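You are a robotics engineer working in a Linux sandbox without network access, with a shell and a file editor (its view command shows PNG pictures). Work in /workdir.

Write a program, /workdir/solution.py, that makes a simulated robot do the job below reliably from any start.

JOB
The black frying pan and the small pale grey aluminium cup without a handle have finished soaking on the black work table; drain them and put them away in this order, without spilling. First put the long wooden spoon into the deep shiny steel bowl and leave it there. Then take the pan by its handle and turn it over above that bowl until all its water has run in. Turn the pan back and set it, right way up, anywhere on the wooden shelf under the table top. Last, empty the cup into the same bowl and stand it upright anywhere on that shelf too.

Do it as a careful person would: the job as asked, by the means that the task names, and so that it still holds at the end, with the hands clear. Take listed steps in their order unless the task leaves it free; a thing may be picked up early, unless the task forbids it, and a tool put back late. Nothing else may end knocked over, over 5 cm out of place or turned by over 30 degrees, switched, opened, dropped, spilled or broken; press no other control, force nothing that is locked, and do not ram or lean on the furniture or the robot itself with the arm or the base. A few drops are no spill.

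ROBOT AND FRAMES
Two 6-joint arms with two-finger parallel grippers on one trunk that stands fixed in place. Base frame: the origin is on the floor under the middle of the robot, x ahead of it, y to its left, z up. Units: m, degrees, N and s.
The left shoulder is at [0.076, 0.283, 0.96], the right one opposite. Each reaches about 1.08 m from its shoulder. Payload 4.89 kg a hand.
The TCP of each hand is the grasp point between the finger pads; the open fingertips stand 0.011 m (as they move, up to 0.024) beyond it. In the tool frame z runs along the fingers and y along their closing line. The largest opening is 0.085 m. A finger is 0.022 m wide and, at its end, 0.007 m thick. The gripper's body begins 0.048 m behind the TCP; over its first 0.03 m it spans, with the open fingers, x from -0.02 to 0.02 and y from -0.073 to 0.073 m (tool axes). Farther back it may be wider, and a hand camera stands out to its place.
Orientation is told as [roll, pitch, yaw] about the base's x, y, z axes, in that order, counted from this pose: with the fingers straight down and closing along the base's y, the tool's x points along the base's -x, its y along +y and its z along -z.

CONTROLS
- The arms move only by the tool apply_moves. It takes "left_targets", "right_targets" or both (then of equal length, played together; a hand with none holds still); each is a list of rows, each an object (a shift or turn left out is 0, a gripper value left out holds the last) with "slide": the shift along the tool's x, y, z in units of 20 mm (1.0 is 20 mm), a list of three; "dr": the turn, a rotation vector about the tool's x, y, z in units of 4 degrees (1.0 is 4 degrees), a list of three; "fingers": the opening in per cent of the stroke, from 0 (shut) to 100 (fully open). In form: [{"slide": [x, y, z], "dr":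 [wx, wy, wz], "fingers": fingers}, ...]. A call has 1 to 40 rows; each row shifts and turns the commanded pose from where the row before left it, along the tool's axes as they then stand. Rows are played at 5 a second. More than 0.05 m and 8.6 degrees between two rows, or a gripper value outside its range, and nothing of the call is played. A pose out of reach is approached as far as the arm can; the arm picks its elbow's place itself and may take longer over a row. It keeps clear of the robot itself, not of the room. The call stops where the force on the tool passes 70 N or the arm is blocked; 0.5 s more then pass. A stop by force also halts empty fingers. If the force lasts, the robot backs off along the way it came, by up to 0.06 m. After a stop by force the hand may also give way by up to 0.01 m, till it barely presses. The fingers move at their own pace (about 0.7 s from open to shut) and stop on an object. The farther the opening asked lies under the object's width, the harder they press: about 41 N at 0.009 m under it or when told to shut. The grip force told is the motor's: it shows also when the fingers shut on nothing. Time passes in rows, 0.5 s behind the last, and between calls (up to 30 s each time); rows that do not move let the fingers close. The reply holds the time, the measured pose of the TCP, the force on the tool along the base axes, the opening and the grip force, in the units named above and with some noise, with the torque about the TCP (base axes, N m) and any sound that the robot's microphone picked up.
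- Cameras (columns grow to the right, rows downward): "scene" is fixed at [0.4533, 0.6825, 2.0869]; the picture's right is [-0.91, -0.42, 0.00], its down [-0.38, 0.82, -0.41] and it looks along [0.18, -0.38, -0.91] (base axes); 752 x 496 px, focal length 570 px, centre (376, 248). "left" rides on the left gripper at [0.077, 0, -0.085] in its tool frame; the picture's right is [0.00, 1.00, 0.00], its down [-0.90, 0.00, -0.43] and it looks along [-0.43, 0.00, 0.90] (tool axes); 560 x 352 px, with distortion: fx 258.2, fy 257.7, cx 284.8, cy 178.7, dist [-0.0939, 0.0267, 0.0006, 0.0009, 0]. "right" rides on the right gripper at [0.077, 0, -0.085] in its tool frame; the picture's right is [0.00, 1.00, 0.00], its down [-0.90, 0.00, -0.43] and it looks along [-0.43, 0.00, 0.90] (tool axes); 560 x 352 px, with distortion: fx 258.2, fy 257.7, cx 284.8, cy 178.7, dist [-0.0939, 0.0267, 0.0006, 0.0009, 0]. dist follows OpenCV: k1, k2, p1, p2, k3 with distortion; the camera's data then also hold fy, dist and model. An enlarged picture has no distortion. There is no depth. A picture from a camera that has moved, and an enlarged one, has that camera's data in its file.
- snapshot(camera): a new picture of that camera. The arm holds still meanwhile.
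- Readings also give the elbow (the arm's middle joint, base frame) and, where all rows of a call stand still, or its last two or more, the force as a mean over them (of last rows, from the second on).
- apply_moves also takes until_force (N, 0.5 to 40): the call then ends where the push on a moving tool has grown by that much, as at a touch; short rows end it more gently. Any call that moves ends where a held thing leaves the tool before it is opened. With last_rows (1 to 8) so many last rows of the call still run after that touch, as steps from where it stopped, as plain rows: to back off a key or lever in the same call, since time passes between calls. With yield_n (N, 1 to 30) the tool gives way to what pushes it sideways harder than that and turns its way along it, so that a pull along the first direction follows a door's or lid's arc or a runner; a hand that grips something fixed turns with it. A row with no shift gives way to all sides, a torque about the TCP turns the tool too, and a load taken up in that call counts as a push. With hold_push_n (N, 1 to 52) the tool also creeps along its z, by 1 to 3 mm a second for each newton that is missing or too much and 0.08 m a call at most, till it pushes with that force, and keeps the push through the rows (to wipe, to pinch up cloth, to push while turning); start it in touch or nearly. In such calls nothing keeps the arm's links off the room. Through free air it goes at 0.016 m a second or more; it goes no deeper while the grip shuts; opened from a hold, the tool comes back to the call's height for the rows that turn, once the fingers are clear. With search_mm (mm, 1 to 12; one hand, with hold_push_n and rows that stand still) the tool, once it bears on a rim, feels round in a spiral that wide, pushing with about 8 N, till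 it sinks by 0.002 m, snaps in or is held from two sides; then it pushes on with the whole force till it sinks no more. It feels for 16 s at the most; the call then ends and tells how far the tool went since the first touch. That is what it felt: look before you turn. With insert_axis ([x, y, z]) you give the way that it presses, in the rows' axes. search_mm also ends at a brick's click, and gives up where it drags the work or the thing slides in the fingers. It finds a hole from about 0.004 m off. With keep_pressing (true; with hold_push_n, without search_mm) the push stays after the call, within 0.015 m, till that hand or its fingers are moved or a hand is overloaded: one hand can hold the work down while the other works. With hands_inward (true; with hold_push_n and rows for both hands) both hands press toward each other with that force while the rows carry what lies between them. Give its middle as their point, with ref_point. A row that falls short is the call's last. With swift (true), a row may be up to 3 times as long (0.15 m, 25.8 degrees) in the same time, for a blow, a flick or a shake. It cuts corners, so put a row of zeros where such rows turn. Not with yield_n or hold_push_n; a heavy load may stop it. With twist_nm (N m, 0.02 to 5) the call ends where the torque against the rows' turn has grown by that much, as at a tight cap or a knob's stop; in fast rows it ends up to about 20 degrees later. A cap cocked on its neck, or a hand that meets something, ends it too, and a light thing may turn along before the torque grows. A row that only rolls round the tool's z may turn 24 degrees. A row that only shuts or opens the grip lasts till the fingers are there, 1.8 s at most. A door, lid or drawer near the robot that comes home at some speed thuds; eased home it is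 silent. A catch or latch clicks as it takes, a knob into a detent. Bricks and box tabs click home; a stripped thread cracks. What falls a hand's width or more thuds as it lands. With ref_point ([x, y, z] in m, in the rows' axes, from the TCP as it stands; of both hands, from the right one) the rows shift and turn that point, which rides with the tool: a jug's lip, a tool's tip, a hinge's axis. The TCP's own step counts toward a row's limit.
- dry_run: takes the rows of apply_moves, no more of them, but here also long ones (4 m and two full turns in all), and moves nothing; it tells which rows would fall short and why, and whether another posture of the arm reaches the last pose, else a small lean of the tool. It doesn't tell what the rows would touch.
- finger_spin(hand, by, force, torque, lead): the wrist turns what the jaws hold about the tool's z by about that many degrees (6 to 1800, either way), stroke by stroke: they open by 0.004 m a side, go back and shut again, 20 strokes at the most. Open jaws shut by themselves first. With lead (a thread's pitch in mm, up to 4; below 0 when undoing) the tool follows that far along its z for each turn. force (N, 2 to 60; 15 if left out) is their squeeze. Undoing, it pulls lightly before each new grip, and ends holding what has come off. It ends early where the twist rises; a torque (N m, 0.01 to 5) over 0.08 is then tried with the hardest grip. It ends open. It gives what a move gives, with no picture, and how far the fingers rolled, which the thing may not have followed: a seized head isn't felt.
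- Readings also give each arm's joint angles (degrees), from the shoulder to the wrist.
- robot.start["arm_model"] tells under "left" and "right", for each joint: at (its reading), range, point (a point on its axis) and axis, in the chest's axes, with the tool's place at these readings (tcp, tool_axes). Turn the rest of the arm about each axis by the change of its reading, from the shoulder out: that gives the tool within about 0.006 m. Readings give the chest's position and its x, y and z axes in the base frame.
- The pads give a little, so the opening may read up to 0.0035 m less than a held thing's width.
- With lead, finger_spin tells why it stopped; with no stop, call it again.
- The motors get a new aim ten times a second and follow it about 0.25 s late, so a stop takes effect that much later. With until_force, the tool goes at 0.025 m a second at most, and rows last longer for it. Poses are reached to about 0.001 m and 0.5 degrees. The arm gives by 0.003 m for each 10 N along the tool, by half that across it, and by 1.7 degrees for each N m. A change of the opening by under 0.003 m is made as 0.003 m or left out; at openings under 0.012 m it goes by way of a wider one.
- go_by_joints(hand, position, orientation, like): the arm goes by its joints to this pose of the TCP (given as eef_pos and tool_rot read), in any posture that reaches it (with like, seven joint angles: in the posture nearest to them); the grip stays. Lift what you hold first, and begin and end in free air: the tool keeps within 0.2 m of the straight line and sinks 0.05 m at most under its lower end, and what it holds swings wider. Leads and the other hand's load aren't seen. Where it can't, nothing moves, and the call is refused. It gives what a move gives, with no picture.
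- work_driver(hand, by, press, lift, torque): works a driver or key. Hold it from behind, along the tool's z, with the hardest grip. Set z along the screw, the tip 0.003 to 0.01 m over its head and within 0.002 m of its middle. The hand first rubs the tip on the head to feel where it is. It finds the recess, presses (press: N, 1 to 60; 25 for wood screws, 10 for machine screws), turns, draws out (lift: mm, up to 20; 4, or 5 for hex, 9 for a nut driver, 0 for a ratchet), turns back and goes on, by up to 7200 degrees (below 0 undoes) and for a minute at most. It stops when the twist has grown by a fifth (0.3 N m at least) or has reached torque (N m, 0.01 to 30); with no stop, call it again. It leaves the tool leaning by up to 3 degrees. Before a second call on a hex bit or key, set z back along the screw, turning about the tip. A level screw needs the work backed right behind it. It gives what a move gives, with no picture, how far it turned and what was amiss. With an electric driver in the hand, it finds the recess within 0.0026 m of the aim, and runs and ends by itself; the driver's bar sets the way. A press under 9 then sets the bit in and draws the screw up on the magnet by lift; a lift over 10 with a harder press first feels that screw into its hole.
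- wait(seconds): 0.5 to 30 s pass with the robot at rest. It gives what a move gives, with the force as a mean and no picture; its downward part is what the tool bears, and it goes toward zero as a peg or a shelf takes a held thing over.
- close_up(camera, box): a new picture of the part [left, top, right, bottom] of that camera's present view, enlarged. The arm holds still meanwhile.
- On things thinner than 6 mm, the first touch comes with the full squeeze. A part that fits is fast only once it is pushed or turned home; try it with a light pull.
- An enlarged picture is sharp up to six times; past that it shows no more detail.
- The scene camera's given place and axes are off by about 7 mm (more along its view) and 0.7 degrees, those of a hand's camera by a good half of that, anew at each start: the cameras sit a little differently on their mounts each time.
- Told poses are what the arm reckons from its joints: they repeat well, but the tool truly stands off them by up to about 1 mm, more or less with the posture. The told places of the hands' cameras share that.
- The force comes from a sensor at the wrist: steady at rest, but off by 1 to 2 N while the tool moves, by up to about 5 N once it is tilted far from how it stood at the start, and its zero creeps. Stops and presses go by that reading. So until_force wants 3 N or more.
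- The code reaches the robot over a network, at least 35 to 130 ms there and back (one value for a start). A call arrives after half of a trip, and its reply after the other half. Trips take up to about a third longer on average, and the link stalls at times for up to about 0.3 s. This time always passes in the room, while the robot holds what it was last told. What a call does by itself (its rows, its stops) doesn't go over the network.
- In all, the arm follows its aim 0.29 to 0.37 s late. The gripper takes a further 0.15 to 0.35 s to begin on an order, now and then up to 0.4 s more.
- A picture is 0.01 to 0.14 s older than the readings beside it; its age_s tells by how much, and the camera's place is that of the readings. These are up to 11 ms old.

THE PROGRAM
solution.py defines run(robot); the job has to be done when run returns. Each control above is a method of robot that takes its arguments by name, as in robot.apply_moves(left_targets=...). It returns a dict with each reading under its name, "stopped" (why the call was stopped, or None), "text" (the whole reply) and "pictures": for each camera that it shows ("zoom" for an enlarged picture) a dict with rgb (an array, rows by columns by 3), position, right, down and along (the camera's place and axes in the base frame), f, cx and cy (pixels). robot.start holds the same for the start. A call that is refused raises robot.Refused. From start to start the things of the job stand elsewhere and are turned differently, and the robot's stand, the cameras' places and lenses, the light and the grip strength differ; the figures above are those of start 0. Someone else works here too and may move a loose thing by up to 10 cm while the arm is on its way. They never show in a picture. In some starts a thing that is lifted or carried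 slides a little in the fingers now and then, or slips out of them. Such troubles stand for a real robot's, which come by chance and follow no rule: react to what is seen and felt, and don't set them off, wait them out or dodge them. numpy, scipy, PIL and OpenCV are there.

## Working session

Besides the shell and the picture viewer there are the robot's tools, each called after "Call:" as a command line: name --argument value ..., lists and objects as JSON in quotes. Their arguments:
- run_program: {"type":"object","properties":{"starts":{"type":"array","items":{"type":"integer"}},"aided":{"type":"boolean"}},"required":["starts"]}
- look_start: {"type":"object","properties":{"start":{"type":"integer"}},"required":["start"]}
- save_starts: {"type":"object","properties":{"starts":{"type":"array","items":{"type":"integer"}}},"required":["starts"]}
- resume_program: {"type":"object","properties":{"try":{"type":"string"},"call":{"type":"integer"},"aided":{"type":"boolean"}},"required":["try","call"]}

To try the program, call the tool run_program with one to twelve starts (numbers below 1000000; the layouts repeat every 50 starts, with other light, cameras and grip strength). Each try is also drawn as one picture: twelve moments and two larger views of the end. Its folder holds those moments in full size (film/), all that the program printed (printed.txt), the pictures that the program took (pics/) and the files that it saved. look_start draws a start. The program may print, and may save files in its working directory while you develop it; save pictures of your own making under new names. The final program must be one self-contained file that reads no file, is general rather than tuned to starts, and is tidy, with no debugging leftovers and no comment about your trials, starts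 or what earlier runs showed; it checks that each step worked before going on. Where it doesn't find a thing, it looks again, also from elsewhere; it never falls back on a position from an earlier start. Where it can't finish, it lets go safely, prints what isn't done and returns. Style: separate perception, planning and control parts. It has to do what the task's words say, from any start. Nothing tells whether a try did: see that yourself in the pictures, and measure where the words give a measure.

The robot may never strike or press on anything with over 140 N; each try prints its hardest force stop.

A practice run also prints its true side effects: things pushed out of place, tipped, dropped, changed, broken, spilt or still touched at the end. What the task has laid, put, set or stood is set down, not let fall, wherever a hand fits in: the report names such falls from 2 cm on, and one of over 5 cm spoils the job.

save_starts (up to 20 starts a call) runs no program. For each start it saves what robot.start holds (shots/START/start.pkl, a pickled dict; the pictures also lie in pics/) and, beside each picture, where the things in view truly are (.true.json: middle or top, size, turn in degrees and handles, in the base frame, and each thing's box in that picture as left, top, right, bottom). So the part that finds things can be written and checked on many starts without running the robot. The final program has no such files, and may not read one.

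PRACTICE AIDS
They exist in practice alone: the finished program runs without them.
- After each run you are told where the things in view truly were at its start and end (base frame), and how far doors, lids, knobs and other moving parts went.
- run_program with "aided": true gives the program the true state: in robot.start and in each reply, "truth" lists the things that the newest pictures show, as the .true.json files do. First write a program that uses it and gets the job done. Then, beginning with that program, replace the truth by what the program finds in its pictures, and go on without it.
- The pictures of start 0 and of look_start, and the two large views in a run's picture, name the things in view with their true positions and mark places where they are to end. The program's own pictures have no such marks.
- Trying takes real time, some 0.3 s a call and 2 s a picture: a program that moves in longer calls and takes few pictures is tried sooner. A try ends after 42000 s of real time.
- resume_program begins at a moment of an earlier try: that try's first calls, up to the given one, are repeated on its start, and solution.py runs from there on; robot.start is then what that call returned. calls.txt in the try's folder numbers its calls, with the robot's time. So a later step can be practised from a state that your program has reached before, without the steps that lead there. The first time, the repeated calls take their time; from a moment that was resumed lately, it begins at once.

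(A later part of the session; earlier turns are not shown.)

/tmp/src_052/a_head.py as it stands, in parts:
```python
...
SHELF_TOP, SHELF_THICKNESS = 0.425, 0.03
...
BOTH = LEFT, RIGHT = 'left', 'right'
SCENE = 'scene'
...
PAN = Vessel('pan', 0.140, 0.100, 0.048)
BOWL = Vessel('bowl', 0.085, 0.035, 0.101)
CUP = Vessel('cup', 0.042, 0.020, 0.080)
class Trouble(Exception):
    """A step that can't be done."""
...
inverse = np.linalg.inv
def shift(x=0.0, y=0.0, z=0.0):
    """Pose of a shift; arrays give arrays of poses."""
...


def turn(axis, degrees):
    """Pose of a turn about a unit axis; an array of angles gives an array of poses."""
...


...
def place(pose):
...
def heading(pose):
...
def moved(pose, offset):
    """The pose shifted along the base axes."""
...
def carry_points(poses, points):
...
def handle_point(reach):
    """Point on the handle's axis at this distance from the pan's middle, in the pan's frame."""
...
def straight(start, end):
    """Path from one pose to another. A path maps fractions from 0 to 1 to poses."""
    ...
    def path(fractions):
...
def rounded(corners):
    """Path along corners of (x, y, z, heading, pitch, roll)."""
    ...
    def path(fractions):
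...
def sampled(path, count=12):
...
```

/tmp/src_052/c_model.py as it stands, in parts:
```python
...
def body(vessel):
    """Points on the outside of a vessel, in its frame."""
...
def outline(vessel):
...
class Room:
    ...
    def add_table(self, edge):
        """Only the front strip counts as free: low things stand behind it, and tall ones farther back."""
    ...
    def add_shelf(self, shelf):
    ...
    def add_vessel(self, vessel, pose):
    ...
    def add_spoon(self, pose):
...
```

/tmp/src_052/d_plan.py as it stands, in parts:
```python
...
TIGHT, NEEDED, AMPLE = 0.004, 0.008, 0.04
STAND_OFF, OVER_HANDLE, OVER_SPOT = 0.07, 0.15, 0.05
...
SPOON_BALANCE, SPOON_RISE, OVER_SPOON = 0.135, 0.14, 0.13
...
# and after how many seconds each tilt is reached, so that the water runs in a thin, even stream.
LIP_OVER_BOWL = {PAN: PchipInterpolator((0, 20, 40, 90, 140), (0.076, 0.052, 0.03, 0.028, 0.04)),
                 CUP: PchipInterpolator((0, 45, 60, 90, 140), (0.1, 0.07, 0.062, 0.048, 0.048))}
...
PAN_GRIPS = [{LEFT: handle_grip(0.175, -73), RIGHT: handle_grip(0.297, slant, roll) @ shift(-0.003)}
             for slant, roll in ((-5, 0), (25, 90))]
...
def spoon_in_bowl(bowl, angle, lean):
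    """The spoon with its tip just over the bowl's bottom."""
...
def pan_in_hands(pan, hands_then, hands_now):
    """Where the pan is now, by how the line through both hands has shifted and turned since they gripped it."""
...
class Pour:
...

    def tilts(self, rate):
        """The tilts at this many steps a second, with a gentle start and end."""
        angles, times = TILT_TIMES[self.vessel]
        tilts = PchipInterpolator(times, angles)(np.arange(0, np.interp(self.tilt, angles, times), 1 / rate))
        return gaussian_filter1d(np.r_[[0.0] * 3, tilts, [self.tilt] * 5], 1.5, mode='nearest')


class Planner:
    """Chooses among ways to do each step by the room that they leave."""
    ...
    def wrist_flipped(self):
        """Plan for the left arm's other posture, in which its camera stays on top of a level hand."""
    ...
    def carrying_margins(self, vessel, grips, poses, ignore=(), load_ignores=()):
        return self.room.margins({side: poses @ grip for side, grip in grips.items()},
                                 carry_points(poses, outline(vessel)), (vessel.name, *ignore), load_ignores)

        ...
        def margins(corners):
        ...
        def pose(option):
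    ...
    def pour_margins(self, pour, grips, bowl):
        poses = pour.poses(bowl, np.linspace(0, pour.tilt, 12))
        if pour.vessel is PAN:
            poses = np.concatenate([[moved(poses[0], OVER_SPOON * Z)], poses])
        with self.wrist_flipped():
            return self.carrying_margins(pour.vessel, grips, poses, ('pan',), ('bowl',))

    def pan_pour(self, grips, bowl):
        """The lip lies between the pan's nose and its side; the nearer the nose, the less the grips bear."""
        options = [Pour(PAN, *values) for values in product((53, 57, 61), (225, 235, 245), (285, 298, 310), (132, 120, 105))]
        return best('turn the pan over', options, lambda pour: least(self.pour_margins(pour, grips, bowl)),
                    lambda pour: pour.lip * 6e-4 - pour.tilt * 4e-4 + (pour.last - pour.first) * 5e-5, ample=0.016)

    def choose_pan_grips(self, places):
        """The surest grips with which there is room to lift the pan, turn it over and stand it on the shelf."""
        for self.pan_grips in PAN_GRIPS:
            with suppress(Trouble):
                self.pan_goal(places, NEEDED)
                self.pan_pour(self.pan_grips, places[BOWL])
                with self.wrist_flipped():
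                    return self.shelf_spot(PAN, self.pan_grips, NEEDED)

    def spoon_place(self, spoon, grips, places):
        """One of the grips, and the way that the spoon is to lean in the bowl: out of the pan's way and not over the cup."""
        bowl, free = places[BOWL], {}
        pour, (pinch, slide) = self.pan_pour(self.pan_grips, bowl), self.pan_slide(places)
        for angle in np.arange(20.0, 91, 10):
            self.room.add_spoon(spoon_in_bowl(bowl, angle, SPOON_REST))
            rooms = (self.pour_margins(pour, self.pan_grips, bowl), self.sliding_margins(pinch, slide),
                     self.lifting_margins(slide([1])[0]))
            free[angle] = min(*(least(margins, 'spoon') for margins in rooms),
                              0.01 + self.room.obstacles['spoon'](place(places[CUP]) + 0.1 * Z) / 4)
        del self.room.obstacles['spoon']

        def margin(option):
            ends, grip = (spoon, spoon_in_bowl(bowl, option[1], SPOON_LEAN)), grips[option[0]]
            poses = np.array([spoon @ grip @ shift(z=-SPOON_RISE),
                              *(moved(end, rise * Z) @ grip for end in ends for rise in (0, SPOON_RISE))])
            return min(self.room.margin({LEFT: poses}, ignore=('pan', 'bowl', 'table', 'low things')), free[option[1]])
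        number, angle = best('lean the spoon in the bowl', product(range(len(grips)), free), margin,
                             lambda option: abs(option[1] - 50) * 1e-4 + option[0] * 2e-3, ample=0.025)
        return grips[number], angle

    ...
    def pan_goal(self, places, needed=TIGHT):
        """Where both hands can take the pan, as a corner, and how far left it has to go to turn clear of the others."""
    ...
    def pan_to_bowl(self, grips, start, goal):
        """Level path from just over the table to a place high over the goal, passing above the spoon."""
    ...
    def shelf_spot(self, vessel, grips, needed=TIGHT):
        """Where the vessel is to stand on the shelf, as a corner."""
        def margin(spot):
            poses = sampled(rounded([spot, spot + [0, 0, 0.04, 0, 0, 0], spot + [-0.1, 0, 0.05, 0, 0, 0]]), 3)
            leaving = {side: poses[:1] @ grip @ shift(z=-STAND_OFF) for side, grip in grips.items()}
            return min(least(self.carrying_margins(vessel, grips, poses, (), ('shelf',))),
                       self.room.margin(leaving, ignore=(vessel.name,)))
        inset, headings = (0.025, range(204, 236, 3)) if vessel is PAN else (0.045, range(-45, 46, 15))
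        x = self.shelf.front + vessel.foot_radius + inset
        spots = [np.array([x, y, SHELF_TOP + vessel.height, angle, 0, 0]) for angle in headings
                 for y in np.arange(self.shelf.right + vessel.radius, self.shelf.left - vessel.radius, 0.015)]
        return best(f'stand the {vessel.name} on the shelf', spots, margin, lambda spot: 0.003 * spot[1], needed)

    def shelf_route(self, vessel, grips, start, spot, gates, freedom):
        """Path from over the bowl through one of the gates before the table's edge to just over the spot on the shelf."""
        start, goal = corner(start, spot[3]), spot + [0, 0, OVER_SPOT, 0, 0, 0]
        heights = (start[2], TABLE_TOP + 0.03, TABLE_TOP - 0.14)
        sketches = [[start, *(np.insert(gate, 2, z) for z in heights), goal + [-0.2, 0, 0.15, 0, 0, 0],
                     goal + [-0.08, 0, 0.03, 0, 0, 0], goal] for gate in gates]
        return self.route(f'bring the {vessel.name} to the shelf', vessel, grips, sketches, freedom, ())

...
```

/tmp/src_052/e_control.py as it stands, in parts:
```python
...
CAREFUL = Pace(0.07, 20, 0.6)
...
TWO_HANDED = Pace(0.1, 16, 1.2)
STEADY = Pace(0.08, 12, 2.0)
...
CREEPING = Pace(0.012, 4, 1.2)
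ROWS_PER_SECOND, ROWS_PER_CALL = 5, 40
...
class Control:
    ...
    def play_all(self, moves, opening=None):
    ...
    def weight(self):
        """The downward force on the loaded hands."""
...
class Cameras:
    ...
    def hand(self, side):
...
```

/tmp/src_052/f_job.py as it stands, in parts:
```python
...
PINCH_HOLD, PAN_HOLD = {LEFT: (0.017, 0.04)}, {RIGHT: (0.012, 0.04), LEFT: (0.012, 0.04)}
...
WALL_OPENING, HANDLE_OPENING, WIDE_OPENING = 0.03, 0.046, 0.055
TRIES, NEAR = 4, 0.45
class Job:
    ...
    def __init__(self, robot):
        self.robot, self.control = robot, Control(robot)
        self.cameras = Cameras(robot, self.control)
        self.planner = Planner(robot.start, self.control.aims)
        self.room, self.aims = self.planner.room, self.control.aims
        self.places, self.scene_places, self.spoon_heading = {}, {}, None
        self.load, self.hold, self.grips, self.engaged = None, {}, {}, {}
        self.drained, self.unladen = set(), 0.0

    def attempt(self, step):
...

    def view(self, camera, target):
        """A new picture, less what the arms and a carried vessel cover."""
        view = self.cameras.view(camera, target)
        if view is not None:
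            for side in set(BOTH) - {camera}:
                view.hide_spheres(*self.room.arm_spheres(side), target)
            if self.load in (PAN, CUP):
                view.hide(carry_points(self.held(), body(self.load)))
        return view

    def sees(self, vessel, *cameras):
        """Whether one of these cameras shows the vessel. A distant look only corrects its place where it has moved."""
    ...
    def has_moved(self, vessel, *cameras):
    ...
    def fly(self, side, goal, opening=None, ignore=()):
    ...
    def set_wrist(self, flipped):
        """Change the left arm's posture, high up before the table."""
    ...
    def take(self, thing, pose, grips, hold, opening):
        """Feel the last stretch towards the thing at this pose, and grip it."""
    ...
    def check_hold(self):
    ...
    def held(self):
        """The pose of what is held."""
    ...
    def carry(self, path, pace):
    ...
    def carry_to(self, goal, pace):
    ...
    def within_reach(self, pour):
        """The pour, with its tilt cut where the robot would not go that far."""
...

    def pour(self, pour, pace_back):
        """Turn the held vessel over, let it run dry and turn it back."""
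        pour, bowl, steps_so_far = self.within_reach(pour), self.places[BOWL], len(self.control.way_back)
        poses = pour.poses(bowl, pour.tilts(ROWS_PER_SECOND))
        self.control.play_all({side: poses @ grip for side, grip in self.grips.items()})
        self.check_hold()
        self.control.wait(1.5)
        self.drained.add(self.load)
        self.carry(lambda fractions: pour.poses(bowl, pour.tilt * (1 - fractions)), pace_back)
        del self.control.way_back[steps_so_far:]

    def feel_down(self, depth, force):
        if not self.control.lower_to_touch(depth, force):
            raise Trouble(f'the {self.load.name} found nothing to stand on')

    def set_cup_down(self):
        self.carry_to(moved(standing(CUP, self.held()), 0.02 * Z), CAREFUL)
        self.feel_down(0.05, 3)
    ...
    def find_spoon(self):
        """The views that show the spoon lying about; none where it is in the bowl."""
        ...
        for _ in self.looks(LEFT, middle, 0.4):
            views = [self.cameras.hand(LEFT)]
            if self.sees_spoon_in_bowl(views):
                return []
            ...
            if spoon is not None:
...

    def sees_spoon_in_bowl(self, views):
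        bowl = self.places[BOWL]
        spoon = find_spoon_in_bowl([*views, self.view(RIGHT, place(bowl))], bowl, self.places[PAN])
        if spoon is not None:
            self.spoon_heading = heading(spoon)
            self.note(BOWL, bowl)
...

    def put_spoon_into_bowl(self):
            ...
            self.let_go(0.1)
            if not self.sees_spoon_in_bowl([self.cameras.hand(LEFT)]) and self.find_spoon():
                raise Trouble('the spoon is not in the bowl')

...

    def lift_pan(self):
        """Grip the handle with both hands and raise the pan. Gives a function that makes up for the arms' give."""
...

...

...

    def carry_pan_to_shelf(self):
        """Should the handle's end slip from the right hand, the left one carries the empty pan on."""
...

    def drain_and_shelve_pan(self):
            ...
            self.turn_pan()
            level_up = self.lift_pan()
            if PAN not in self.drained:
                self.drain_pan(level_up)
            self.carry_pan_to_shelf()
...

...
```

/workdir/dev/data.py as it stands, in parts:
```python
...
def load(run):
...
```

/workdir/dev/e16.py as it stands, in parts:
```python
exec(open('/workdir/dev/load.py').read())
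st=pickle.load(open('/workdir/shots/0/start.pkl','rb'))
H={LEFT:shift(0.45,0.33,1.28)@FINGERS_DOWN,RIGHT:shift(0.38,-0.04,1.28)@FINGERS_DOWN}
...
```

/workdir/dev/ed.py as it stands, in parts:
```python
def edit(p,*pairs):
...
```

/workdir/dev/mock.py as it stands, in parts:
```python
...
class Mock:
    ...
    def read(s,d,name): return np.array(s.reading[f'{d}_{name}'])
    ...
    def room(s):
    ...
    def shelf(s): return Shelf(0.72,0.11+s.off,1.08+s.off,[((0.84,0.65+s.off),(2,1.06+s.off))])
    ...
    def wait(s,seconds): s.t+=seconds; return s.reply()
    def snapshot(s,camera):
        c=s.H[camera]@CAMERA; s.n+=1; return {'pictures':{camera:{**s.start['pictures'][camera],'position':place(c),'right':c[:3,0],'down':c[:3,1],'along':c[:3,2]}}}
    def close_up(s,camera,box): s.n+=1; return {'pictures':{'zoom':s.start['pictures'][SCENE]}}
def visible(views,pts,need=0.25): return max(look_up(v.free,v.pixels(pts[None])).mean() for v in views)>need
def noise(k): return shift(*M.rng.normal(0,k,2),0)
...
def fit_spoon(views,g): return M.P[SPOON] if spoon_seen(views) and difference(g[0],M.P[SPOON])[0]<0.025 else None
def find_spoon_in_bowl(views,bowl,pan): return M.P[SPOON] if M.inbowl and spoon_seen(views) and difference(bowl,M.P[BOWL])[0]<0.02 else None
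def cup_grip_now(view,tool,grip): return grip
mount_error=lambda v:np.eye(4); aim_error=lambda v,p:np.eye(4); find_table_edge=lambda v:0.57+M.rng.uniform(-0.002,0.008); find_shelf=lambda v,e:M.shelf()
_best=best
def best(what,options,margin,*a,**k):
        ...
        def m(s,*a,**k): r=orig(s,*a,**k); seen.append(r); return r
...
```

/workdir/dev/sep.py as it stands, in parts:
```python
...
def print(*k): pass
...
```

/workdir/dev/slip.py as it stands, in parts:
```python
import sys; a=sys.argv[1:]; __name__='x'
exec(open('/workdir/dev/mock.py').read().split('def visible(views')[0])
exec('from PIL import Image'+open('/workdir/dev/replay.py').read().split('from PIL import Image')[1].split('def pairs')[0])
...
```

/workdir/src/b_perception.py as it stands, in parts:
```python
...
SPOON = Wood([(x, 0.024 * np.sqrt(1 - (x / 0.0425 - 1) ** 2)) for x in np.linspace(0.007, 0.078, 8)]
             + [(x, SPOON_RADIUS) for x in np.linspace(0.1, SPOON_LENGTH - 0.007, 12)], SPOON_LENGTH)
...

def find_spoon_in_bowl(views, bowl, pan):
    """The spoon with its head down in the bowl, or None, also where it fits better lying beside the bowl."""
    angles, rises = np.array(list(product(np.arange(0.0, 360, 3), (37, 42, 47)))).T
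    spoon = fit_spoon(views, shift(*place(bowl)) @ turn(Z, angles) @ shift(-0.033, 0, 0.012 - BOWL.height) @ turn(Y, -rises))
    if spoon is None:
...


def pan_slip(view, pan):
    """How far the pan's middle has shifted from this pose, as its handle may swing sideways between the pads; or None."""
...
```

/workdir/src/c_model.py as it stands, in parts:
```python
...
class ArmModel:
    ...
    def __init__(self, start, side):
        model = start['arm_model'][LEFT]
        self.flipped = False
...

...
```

```bash
cd /workdir && cat dev/ed.py && python3 - <<'EOF'
import sys; sys.path.insert(0,'/workdir/dev')
from ed import edit
edit('/workdir/src/b_perception.py',
('''def find_spoon_in_bowl(views, bowl, pan):
    """The spoon with its head down in the bowl, or None, also where it fits better lying beside the bowl."""
    angles, rises = np.array(list(product(np.arange(0.0, 360, 3), (37, 42, 47)))).T
''','''def find_spoon_in_bowl(views, bowl, pan, headings):
    """The spoon with its head down in the bowl, or None, also where it fits better lying beside the bowl."""
    angles, rises = np.array(list(product(headings, (37, 42, 47)))).T
'''))
edit('/workdir/src/d_plan.py',
('''PAN: PchipInterpolator((0, 20, 40, 90, 140), (0.076, 0.052, 0.03, 0.028, 0.04)),''',
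 '''PAN: PchipInterpolator((0, 20, 40, 55, 80, 140), (0.078, 0.056, 0.037, 0.041, 0.06, 0.07)),'''),
('''    def tilts(self, rate):''','''    def way_back(self, bowl):
        """Path back to level. It runs higher, as the vessel may have slipped down meanwhile."""
        return lambda parts: shift(z=np.minimum(0.12 * parts, 0.04)) @ self.poses(bowl, self.tilt * (1 - parts))

    def tilts(self, rate):'''),
('''        poses = pour.poses(bowl, np.linspace(0, pour.tilt, 12))
''','''        poses = np.concatenate([pour.poses(bowl, np.linspace(0, pour.tilt, 12)), sampled(pour.way_back(bowl), 7)[1:]])
'''),
('''        return self.room.margins({side: poses @ grip for side, grip in grips.items()},
                                 carry_points(poses, outline(vessel)), (vessel.name, *ignore), load_ignores)''',
'''        load = carry_points(poses, body(vessel) if len(grips) > 1 else outline(vessel))
        return self.room.margins({side: poses @ grip for side, grip in grips.items()},
                                 load, (vessel.name, *ignore), load_ignores)'''),
('''    def pan_pour(self, grips, bowl):''','''    def pan_pour(self, grips, bowl, needed=TIGHT):'''),
('''(pour.last - pour.first) * 5e-5, ample=0.016)''','''(pour.last - pour.first) * 5e-5, needed, 0.016)'''),
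(('''        for self.pan_grips in PAN_GRIPS:''','''    def spoon_place('''),'''        for needed, self.pan_grips in product((NEEDED, TIGHT), PAN_GRIPS):
            with suppress(Trouble):
                self.pan_goal(places, needed)
                self.pan_pour(self.pan_grips, places[BOWL], needed)
                with self.wrist_flipped():
                    return self.shelf_spot(PAN, self.pan_grips, needed)
        raise Trouble('there is no room to handle the pan')

'''))
edit('/workdir/src/f_job.py',
('''        self.drained, self.unladen = set(), 0.0
''','''        self.drained, self.unladen, self.gripped, self.slip = set(), 0.0, None, None
'''),
('''    def view(self, camera, target):
        """A new picture, less what the arms and a carried vessel cover."""''','''    def view(self, camera, target, of_load=False):
        """A new picture, less what the arms and a carried vessel cover."""'''),
('''            if self.load in (PAN, CUP):
''','''            if self.load in (PAN, CUP) and not of_load:
'''),
(('''    def pour(self, pour, pace_back):''','''    def feel_down('''),'''    def pour(self, pour, pace_back):
        """Turn the held vessel over, easing out how far it has slipped on the way, let it run dry and turn it back."""
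        pour, bowl, steps_so_far = self.within_reach(pour), self.places[BOWL], len(self.control.way_back)
        poses = pour.poses(bowl, pour.tilts(ROWS_PER_SECOND))
        for first in range(1, len(poses), ROWS_PER_CALL):
            astray, run = straight(inverse(poses[first - 1]) @ self.held(), np.eye(4)), poses[first:first + ROWS_PER_CALL]
            run = run @ astray(np.sin(np.minimum(np.arange(1, len(run) + 1) / 8, np.pi / 2)) ** 2)
            self.control.play_all({side: run @ grip for side, grip in self.grips.items()})
            self.check_hold()
            if self.load is PAN and self.held()[2, 2] > np.cos(np.radians(45)):
                self.locate_held_pan()
        self.control.wait(1.5)
        self.drained.add(self.load)
        self.carry(pour.way_back(bowl), pace_back)
        del self.control.way_back[steps_so_far:]

'''),
('''            if self.sees_spoon_in_bowl(views):''','''            if self.sees_spoon_in_bowl(views, np.arange(0.0, 360, 3)):'''),
('''    def sees_spoon_in_bowl(self, views):''','''    def sees_spoon_in_bowl(self, views, headings):'''),
('''bowl, self.places[PAN])
        if spoon is not None:
            self.spoon_heading''','''bowl, self.places[PAN], headings)
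        if spoon is not None:
            self.spoon_heading'''),
('''            if not self.sees_spoon_in_bowl([self.cameras.hand(LEFT)]) and self.find_spoon():''',
'''            headings = heading(self.places[SPOON]) + np.arange(-30, 31, 3)
            if not self.sees_spoon_in_bowl([self.cameras.hand(LEFT)], headings) and self.find_spoon():'''),
(('''    def lift_pan(self):''','''    def carry_pan_to_shelf('''),'''    def locate_held_pan(self):
        """Make up for the give of the arms, and for how far the pan has slipped between the pads."""
        pan = pan_in_hands(*self.gripped, {side: self.control.pose(side) for side in BOTH})
        view = self.view(SCENE, place(pan), of_load=True)
        slip = view and pan_slip(view, pan)
        self.slip = self.slip if slip is None else slip
        self.grips = {side: inverse(pan @ self.slip) @ self.aims[side] for side in BOTH}

    def lift_pan(self):
        """Grip the handle with both hands and raise the pan."""
        pan, grips = self.places[PAN], self.planner.pan_grips
        self.set_wrist(True)
        for side, grip in grips.items():
            self.fly(side, pan @ grip @ shift(z=-STAND_OFF), HANDLE_OPENING)
        if self.has_moved(PAN, SCENE):
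            raise Trouble('the pan is not where it was')
        self.take(PAN, pan, grips, PAN_HOLD, HANDLE_OPENING)
        self.gripped, self.slip = (pan, {side: self.control.pose(side) for side in BOTH}), np.eye(4)
        pivot = shift(*handle_point(0.175))
        self.carry_to(moved(pan, 0.025 * Z) @ pivot @ turn(Y, 2.5) @ inverse(pivot), CREEPING)
        if self.control.weight() - self.unladen < 3:
            raise Trouble('the pan has not come up')
        self.locate_held_pan()
        self.carry_to(moved(pan, 0.035 * Z), CREEPING)

    def drain_pan(self):
        self.sees(BOWL, SCENE)
        for _ in range(TRIES):
            pour = self.planner.pan_pour(self.grips, self.places[BOWL])
            start = pour.poses(self.places[BOWL], [0])[0]
            self.carry(self.planner.pan_to_bowl(self.grips, self.held(), moved(start, OVER_SPOON * Z)), STEADY)
            if not self.has_moved(BOWL, SCENE, RIGHT):
                self.locate_held_pan()
                self.carry_to(start, STEADY)
                if not self.has_moved(BOWL, SCENE):
                    self.locate_held_pan()
                    self.pour(pour, TWO_HANDED)
                    self.locate_held_pan()
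                    return self.carry_to(moved(start, 0.04 * Z), CAREFUL)
        raise Trouble('the bowl does not stay in its place')

'''),
('''            level_up = self.lift_pan()
''','''            self.lift_pan()
'''),
('''self.drain_pan(level_up)''','''self.drain_pan()'''))
edit('/workdir/src/d_plan.py',
(('''        inset, headings = (0.025''','''    def shelf_route('''),'''        insets, headings = ((0.025, 0.005, -0.015), range(204, 236, 3)) if vessel is PAN else ((0.045,), range(-45, 46, 15))
        x = self.shelf.front + vessel.foot_radius
        spots = [np.array([x + inset, y, SHELF_TOP + vessel.height, angle, 0, 0]) for inset, angle in product(insets, headings)
                 for y in np.arange(self.shelf.right + vessel.radius, self.shelf.left - vessel.radius, 0.015)]
        return best(f'stand the {vessel.name} on the shelf', spots, margin,
                    lambda spot: 0.003 * spot[1] + x + insets[0] - spot[0], needed)

'''))
EOF
cat > /tmp/s.py <<'EOF'
import sys; __name__='x'
exec(open('/workdir/dev/mock.py').read().split('def visible(views')[0])
S=pickle.load(open('shots/0/start.pkl','rb')); M=Mock(0,'n')
def slipped(G,a):
    e=shift(0.291); return {d:inverse(shift(*place(e@turn(Z,a)@inverse(e))))@g for d,g in G.items()}
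def low(m): return [('/'.join(k),round(m[k].min()*1000),int(m[k].argmin())) for k in sorted(m,key=lambda k:m[k].min())[:3]]
for off in (0,0.1,0.2):
  P=Planner(S,M.H); P.edge=0.57; P.room.add_table(0.57); M.off=off; P.shelf=M.shelf(); P.shelf=replace(P.shelf,front=0.715); P.room.add_shelf(P.shelf); P.arms[LEFT].flipped=True
  for gi,G in enumerate(PAN_GRIPS[:1+(off>0)]):
    for a in (0,5,9,13):
        try:
            g=slipped(G,a); sp=P.shelf_spot(PAN,g); print(off,gi,a,sp,low(P.carrying_margins(PAN,g,rounded([sp,sp])([0]),(),('shelf',))))
        except Trouble: print(off,gi,a,'no room')
P=Planner(S,M.H); P.edge=0.57; P.room.add_table(0.57)
for b in ((0.67,0.227),(0.72,0.12),(0.84,0.23),(0.77,0.24)):
    bowl=shift(*b,1.029); P.room.add_vessel(BOWL,bowl); P.room.add_spoon(spoon_in_bowl(bowl,60 if b[0]<0.8 else 45,42)); o=P.pan_pour(PAN_GRIPS[0],bowl)
    for a in (0,5,9): print(b,o.lip,o.first,o.last,o.tilt,a,low(P.pour_margins(o,slipped(PAN_GRIPS[0],a),bowl)))
EOF
OMP_NUM_THREADS=1 python3 /tmp/s.py
```

```text
def edit(p,*pairs):
    s=open(p).read()
    for a,b in pairs:
        if isinstance(a,tuple):
            i=s.index(a[0]); j=s.index(a[1],i) if a[1] else len(s); s=s[:i]+b+s[j:]
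        else:
            assert s.count(a)==1,(p,a,s.count(a)); s=s.replace(a,b)
    open(p,'w').write(s)
0 0 0 [  0.84    0.265   0.473 225.      0.      0.   ] [('right/joints', 12, 0), ('left/shelf', 12, 0), ('left/right leg', 13, 0)]
0 0 5 [  0.84    0.265   0.473 216.      0.      0.   ] [('right/joints', 11, 0), ('left/shelf', 13, 0), ('left/right leg', 15, 0)]
0 0 9 [  0.84    0.265   0.473 210.      0.      0.   ] [('right/joints', 11, 0), ('left/shelf', 13, 0), ('left/right leg', 13, 0)]
0 0 13 [  0.84    0.28    0.473 210.      0.      0.   ] [('right/joints', 10, 0), ('left/shelf', 11, 0), ('left/right leg', 13, 0)]
0.1 0 0 [  0.84    0.365   0.473 225.      0.      0.   ] [('right/joints', 6, 0), ('left/shelf', 12, 0), ('left/right leg', 13, 0)]
0.1 0 5 [  0.84    0.365   0.473 219.      0.      0.   ] [('right/joints', 6, 0), ('left/right leg', 8, 0), ('right/stand', 10, 0)]
0.1 0 9 [  0.84    0.38    0.473 219.      0.      0.   ] [('right/joints', 4, 0), ('left/shelf', 8, 0), ('left/right leg', 9, 0)]
0.1 0 13 [  0.82    0.395   0.473 222.      0.      0.   ] [('right/joints', 5, 0), ('left/right leg', 6, 0), ('left/shelf', 7, 0)]
0.1 1 0 [  0.84    0.425   0.473 216.      0.      0.   ] [('left/table', 17, 0), ('left/shelf', 20, 0), ('right/joints', 34, 0)]
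0.1 1 5 [  0.84    0.38    0.473 210.      0.      0.   ] [('left/table', 16, 0), ('left/shelf', 18, 0), ('load/right leg', 30, 0)]
0.1 1 9 [  0.84    0.365   0.473 207.      0.      0.   ] [('left/shelf', 15, 0), ('load/right leg', 15, 0), ('left/table', 15, 0)]
0.1 1 13 [  0.84    0.38    0.473 207.      0.      0.   ] [('left/shelf', 12, 0), ('left/table', 14, 0), ('left/right leg', 19, 0)]
0.2 0 0 no room
0.2 0 5 no room
0.2 0 9 no room
0.2 0 13 no room
0.2 1 0 [  0.84    0.48    0.473 219.      0.      0.   ] [('left/shelf', 17, 0), ('left/table', 20, 0), ('right/joints', 27, 0)]
0.2 1 5 [  0.84    0.465   0.473 216.      0.      0.   ] [('left/shelf', 13, 0), ('left/right leg', 15, 0), ('load/right leg', 16, 0)]
0.2 1 9 [  0.84    0.48    0.473 216.      0.      0.   ] [('left/shelf', 11, 0), ('left/right leg', 15, 0), ('left/table', 16, 0)]
0.2 1 13 [  0.84    0.495   0.473 213.      0.      0.   ] [('left/shelf', 7, 0), ('left/table', 14, 0), ('right/right leg', 15, 0)]
(0.67, 0.227) 57 245 298 132 0 [('left/itself', 16, 15), ('right/joints', 23, 0), ('load/spoon', 40, 6)]
(0.67, 0.227) 57 245 298 132 5 [('left/itself', 16, 7), ('right/joints', 22, 0), ('load/left', 31, 10)]
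(0.67, 0.227) 57 245 298 132 9 [('left/itself', 15, 12), ('load/left', 22, 13), ('right/joints', 22, 1)]
(0.72, 0.12) 57 235 285 132 0 [('left/itself', 19, 7), ('right/joints', 20, 0), ('load/low things', 41, 1)]
(0.72, 0.12) 57 235 285 132 5 [('left/itself', 19, 8), ('right/joints', 20, 0), ('load/low things', 41, 1)]
(0.72, 0.12) 57 235 285 132 9 [('left/itself', 19, 8), ('right/joints', 19, 0), ('load/left', 34, 11)]
(0.84, 0.23) 57 225 285 132 0 [('left/itself', 20, 9), ('load/tall things', 27, 4), ('load/low things', 34, 4)]
(0.84, 0.23) 57 225 285 132 5 [('left/itself', 20, 12), ('load/tall things', 27, 4), ('load/low things', 34, 4)]
(0.84, 0.23) 57 225 285 132 9 [('left/itself', 19, 12), ('load/tall things', 27, 4), ('load/low things', 34, 4)]
(0.77, 0.24) 57 245 298 132 0 [('left/itself', 18, 7), ('right/joints', 30, 0), ('load/low things', 39, 4)]
(0.77, 0.24) 57 245 298 132 5 [('left/itself', 19, 7), ('right/joints', 28, 0), ('load/low things', 39, 4)]
(0.77, 0.24) 57 245 298 132 9 [('left/itself', 19, 8), ('right/joints', 28, 0), ('load/left', 30, 11)]
```

```bash
cd /workdir && python3 - <<'EOF'
import sys; sys.path.insert(0,'/workdir/dev')
from ed import edit
edit('/workdir/src/d_plan.py',
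(('''        insets, headings = ((0.025''','''    def shelf_route('''),'''        inset, headings = (0.025, range(204, 236, 3)) if vessel is PAN else (0.045, range(-45, 46, 15))
        x = self.shelf.front + vessel.foot_radius + inset
        spots = [np.array([x, y, SHELF_TOP + vessel.height, angle, 0, 0]) for angle in headings
                 for y in np.arange(self.shelf.right + vessel.radius, self.shelf.left - vessel.radius, 0.015)]
        return best(f'stand the {vessel.name} on the shelf', spots, margin, lambda spot: 0.003 * spot[1], needed)

'''))
edit('/workdir/dev/mock.py',("def cup_grip_now(view,tool,grip): return grip","def cup_grip_now(view,tool,grip): return grip\ndef pan_slip(view,pan): return np.eye(4)"),
("def find_spoon_in_bowl(views,bowl,pan):","def find_spoon_in_bowl(views,bowl,pan,hs):"))
import pickle,json,numpy as np
s=pickle.load(open('shots/45/start.pkl','rb'))
print({k:(type(v).__name__ if k in('pictures','arm_model','text') else v) for k,v in s.items()})
print({k:(v if k!='rgb' else v.shape) for k,v in s['pictures']['left'].items()}); print({k:(v if k!='rgb' else v.shape) for k,v in s['pictures']['scene'].items()})
for d in('left','right'): print(s['arm_model'][d]['range'],s['arm_model'][d]['at'],s['arm_model'][d]['axis'])
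EOF
rm -rf /tmp/src_053; cp -r src /tmp/src_053; grep -n "reading\[\|robot\.\|\.read(" src/*.py | cut -c1-150; /tmp/m.sh n 40-45 46-50
```

```text
{'stopped': None, 'text': 'str', 't': 0.0, 'left_eef_pos': [0.3871, -0.0296, 1.2788], 'left_tool_rot': [0.0, 0.0, 0.1], 'left_wrist_force': [0.0, 0.0, 0.0], 'left_wrist_torque': [0.0, 0.0, 0.0], 'left_opening': 0.0852, 'left_grasp_force': 0.1, 'left_joint angles': [40.0, 10.1, 0.0, 58.5, 68.6, 90.0, 40.1], 'left_elbow': [0.1129, 0.367, 1.3779], 'right_eef_pos': [0.3225, -0.3486, 1.3814], 'right_tool_rot': [0.0, -0.2, 0.0], 'right_wrist_force': [0.0, 0.0, 0.0], 'right_wrist_torque': [0.0, 0.0, 0.0], 'right_opening': 0.0852, 'right_grasp_force': 0.0, 'right_joint angles': [-14.3, -20.9, 0.0, 68.1, 47.4, 90.0, -14.3], 'right_elbow': [-0.0849, -0.3761, 1.3572], 'chest position': [0.0, 0.0, 0.9599], 'chest axes': [[1.0, 0.0, 0.0], [0.0, 1.0, 0.0], [0.0, 0.0, 1.0]], 'pictures': 'dict', 'arm_model': 'dict'}
{'position': array([ 0.3105, -0.0295,  1.3641]), 'right': array([-1.8e-03,  1.0e+00, -2.0e-04]), 'down': array([0.9026, 0.0017, 0.4303]), 'along': array([ 4.303e-01,  6.000e-04, -9.026e-01]), 'f': 258.2, 'cx': 284.8, 'cy': 178.7, 'fy': 257.7, 'dist': array([-0.0939,  0.0267,  0.0006,  0.0009,  0.    ]), 'model': 'radial', 'age_s': 0.037, 'rgb': (352, 560, 3)}
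{'position': array([ 0.4796, -0.5245,  2.1011]), 'right': array([-0.0574, -0.9984,  0.    ]), 'down': array([-0.9718,  0.0558, -0.229 ]), 'along': array([ 0.2286, -0.0131, -0.9734]), 'f': 681.4, 'cx': 376.0, 'cy': 248.0, 'age_s': 0.074, 'rgb': (496, 752, 3)}
[[-170.0, 170.0], [-95.0, 112.0], [0.0, 0.0], [2.0, 164.0], [-66.0, 273.0], [-170.0, 170.0], [-175.0, 175.0]] [40.03, 10.13, 0.0, 58.53, 68.62, 90.02, 40.09] [[0.0, 0.0, -1.0], [0.6432, 0.7657, 0.0], [0.0, 0.0, 0.0], [0.6432, 0.7657, 0.0], [-0.6432, -0.7657, 0.0], [0.7657, -0.6432, -0.0007], [0.0003, -0.0007, 1.0]]
[[-170.0, 170.0], [-95.0, 112.0], [0.0, 0.0], [2.0, 164.0], [-66.0, 273.0], [-170.0, 170.0], [-175.0, 175.0]] [-14.34, -20.92, 0.0, 68.13, 47.36, 89.98, -14.31] [[0.0, 0.0, 1.0], [0.2476, 0.9689, 0.0], [0.0, 0.0, 0.0], [0.2476, 0.9689, 0.0], [-0.2476, -0.9689, 0.0], [-0.9689, 0.2476, -0.0026], [0.0026, -0.0002, -1.0]]
src/e_control.py:49:        self.robot, self.reading = robot, robot.start
src/e_control.py:54:        return np.array(self.reading[f'{side}_{name}'])
src/e_control.py:57:        pose = shift(*self.read(side, 'eef_pos'))
src/e_control.py:58:        pose[:3, :3] = Rotation.from_euler('xyz', self.read(side, 'tool_rot'), degrees=True).as_matrix()
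src/e_control.py:67:        return 'fall short' not in self.robot.dry_run(**targets(self.paths(moves)))['text']
src/e_control.py:73:        self.reading = self.robot.apply_moves(**targets(paths, opening), **options)
src/e_control.py:74:        stopped, short = self.reading['stopped'], 'out of reach' in self.reading['text']
src/e_control.py:87:                raise Trouble(self.reading['stopped'])
src/e_control.py:103:        self.reading = self.robot.go_by_joints(hand=side, position=place(goal).tolist(),
src/e_control.py:106:        if self.reading['stopped']:
src/e_control.py:107:            raise Trouble(self.reading['stopped'])
src/e_control.py:110:        return bool(self.read(side, 'joint angles')[5] < 0)
src/e_control.py:128:        self.reading = self.robot.apply_moves(**{f'{side}_targets': rows for side in sides})
src/e_control.py:141:        return widths[0] < self.read(side, 'opening') < widths[1] and self.read(side, 'grasp_force') > 5
src/e_control.py:145:        return -sum(self.read(side, 'wrist_force')[2] for side in self.loaded)
src/e_control.py:148:        self.reading = self.robot.wait(seconds=seconds)
src/e_control.py:157:        self.whole_scene = View(robot.start['pictures'][SCENE])
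src/e_control.py:160:        picture = self.robot.snapshot(camera=side)['pictures'][side]
src/e_control.py:161:        opening = self.control.read(side, 'opening')
src/e_control.py:176:        return View(self.robot.close_up(camera=SCENE, box=box)['pictures']['zoom'], self.errors[SCENE])
src/f_job.py:18:        self.planner = Planner(robot.start, self.control.aims)
src/f_job.py:29:            except (Trouble, self.robot.Refused) as trouble:
src/f_job.py:39:            except (Trouble, self.robot.Refused) as trouble:
9 of 9
```

```bash
cd /workdir; ls; wc -l src/*; cat build.sh; cat /tmp/m.sh
```

```text
__pycache__
build.sh
cam.py
dev
devlib.py
mk.sh
mont.py
pics
runs
shots
solution.py
src
start0
tab.py
v
  179 src/a_head.py
  394 src/b_perception.py
  214 src/c_model.py
  372 src/d_plan.py
  181 src/e_control.py
  474 src/f_job.py
 1814 total
#!/bin/bash
# build.sh final | build.sh dev 'extra python'
cd /workdir; S="src/a_head.py src/b_perception.py src/c_model.py src/d_plan.py src/e_control.py src/f_job.py"
if [ "$1" = final ]; then cat $S | grep -v '\.fit = ' > solution.py; else cat $S dev/base.py <(echo) dev/trace.py <(echo "$2") > solution.py; fi
python3 -m py_compile solution.py
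cd /workdir; export OMP_NUM_THREADS=1 OPENBLAS_NUM_THREADS=1; python3 dev/mock.py "$@" 2>&1 | cut -c1-330
```

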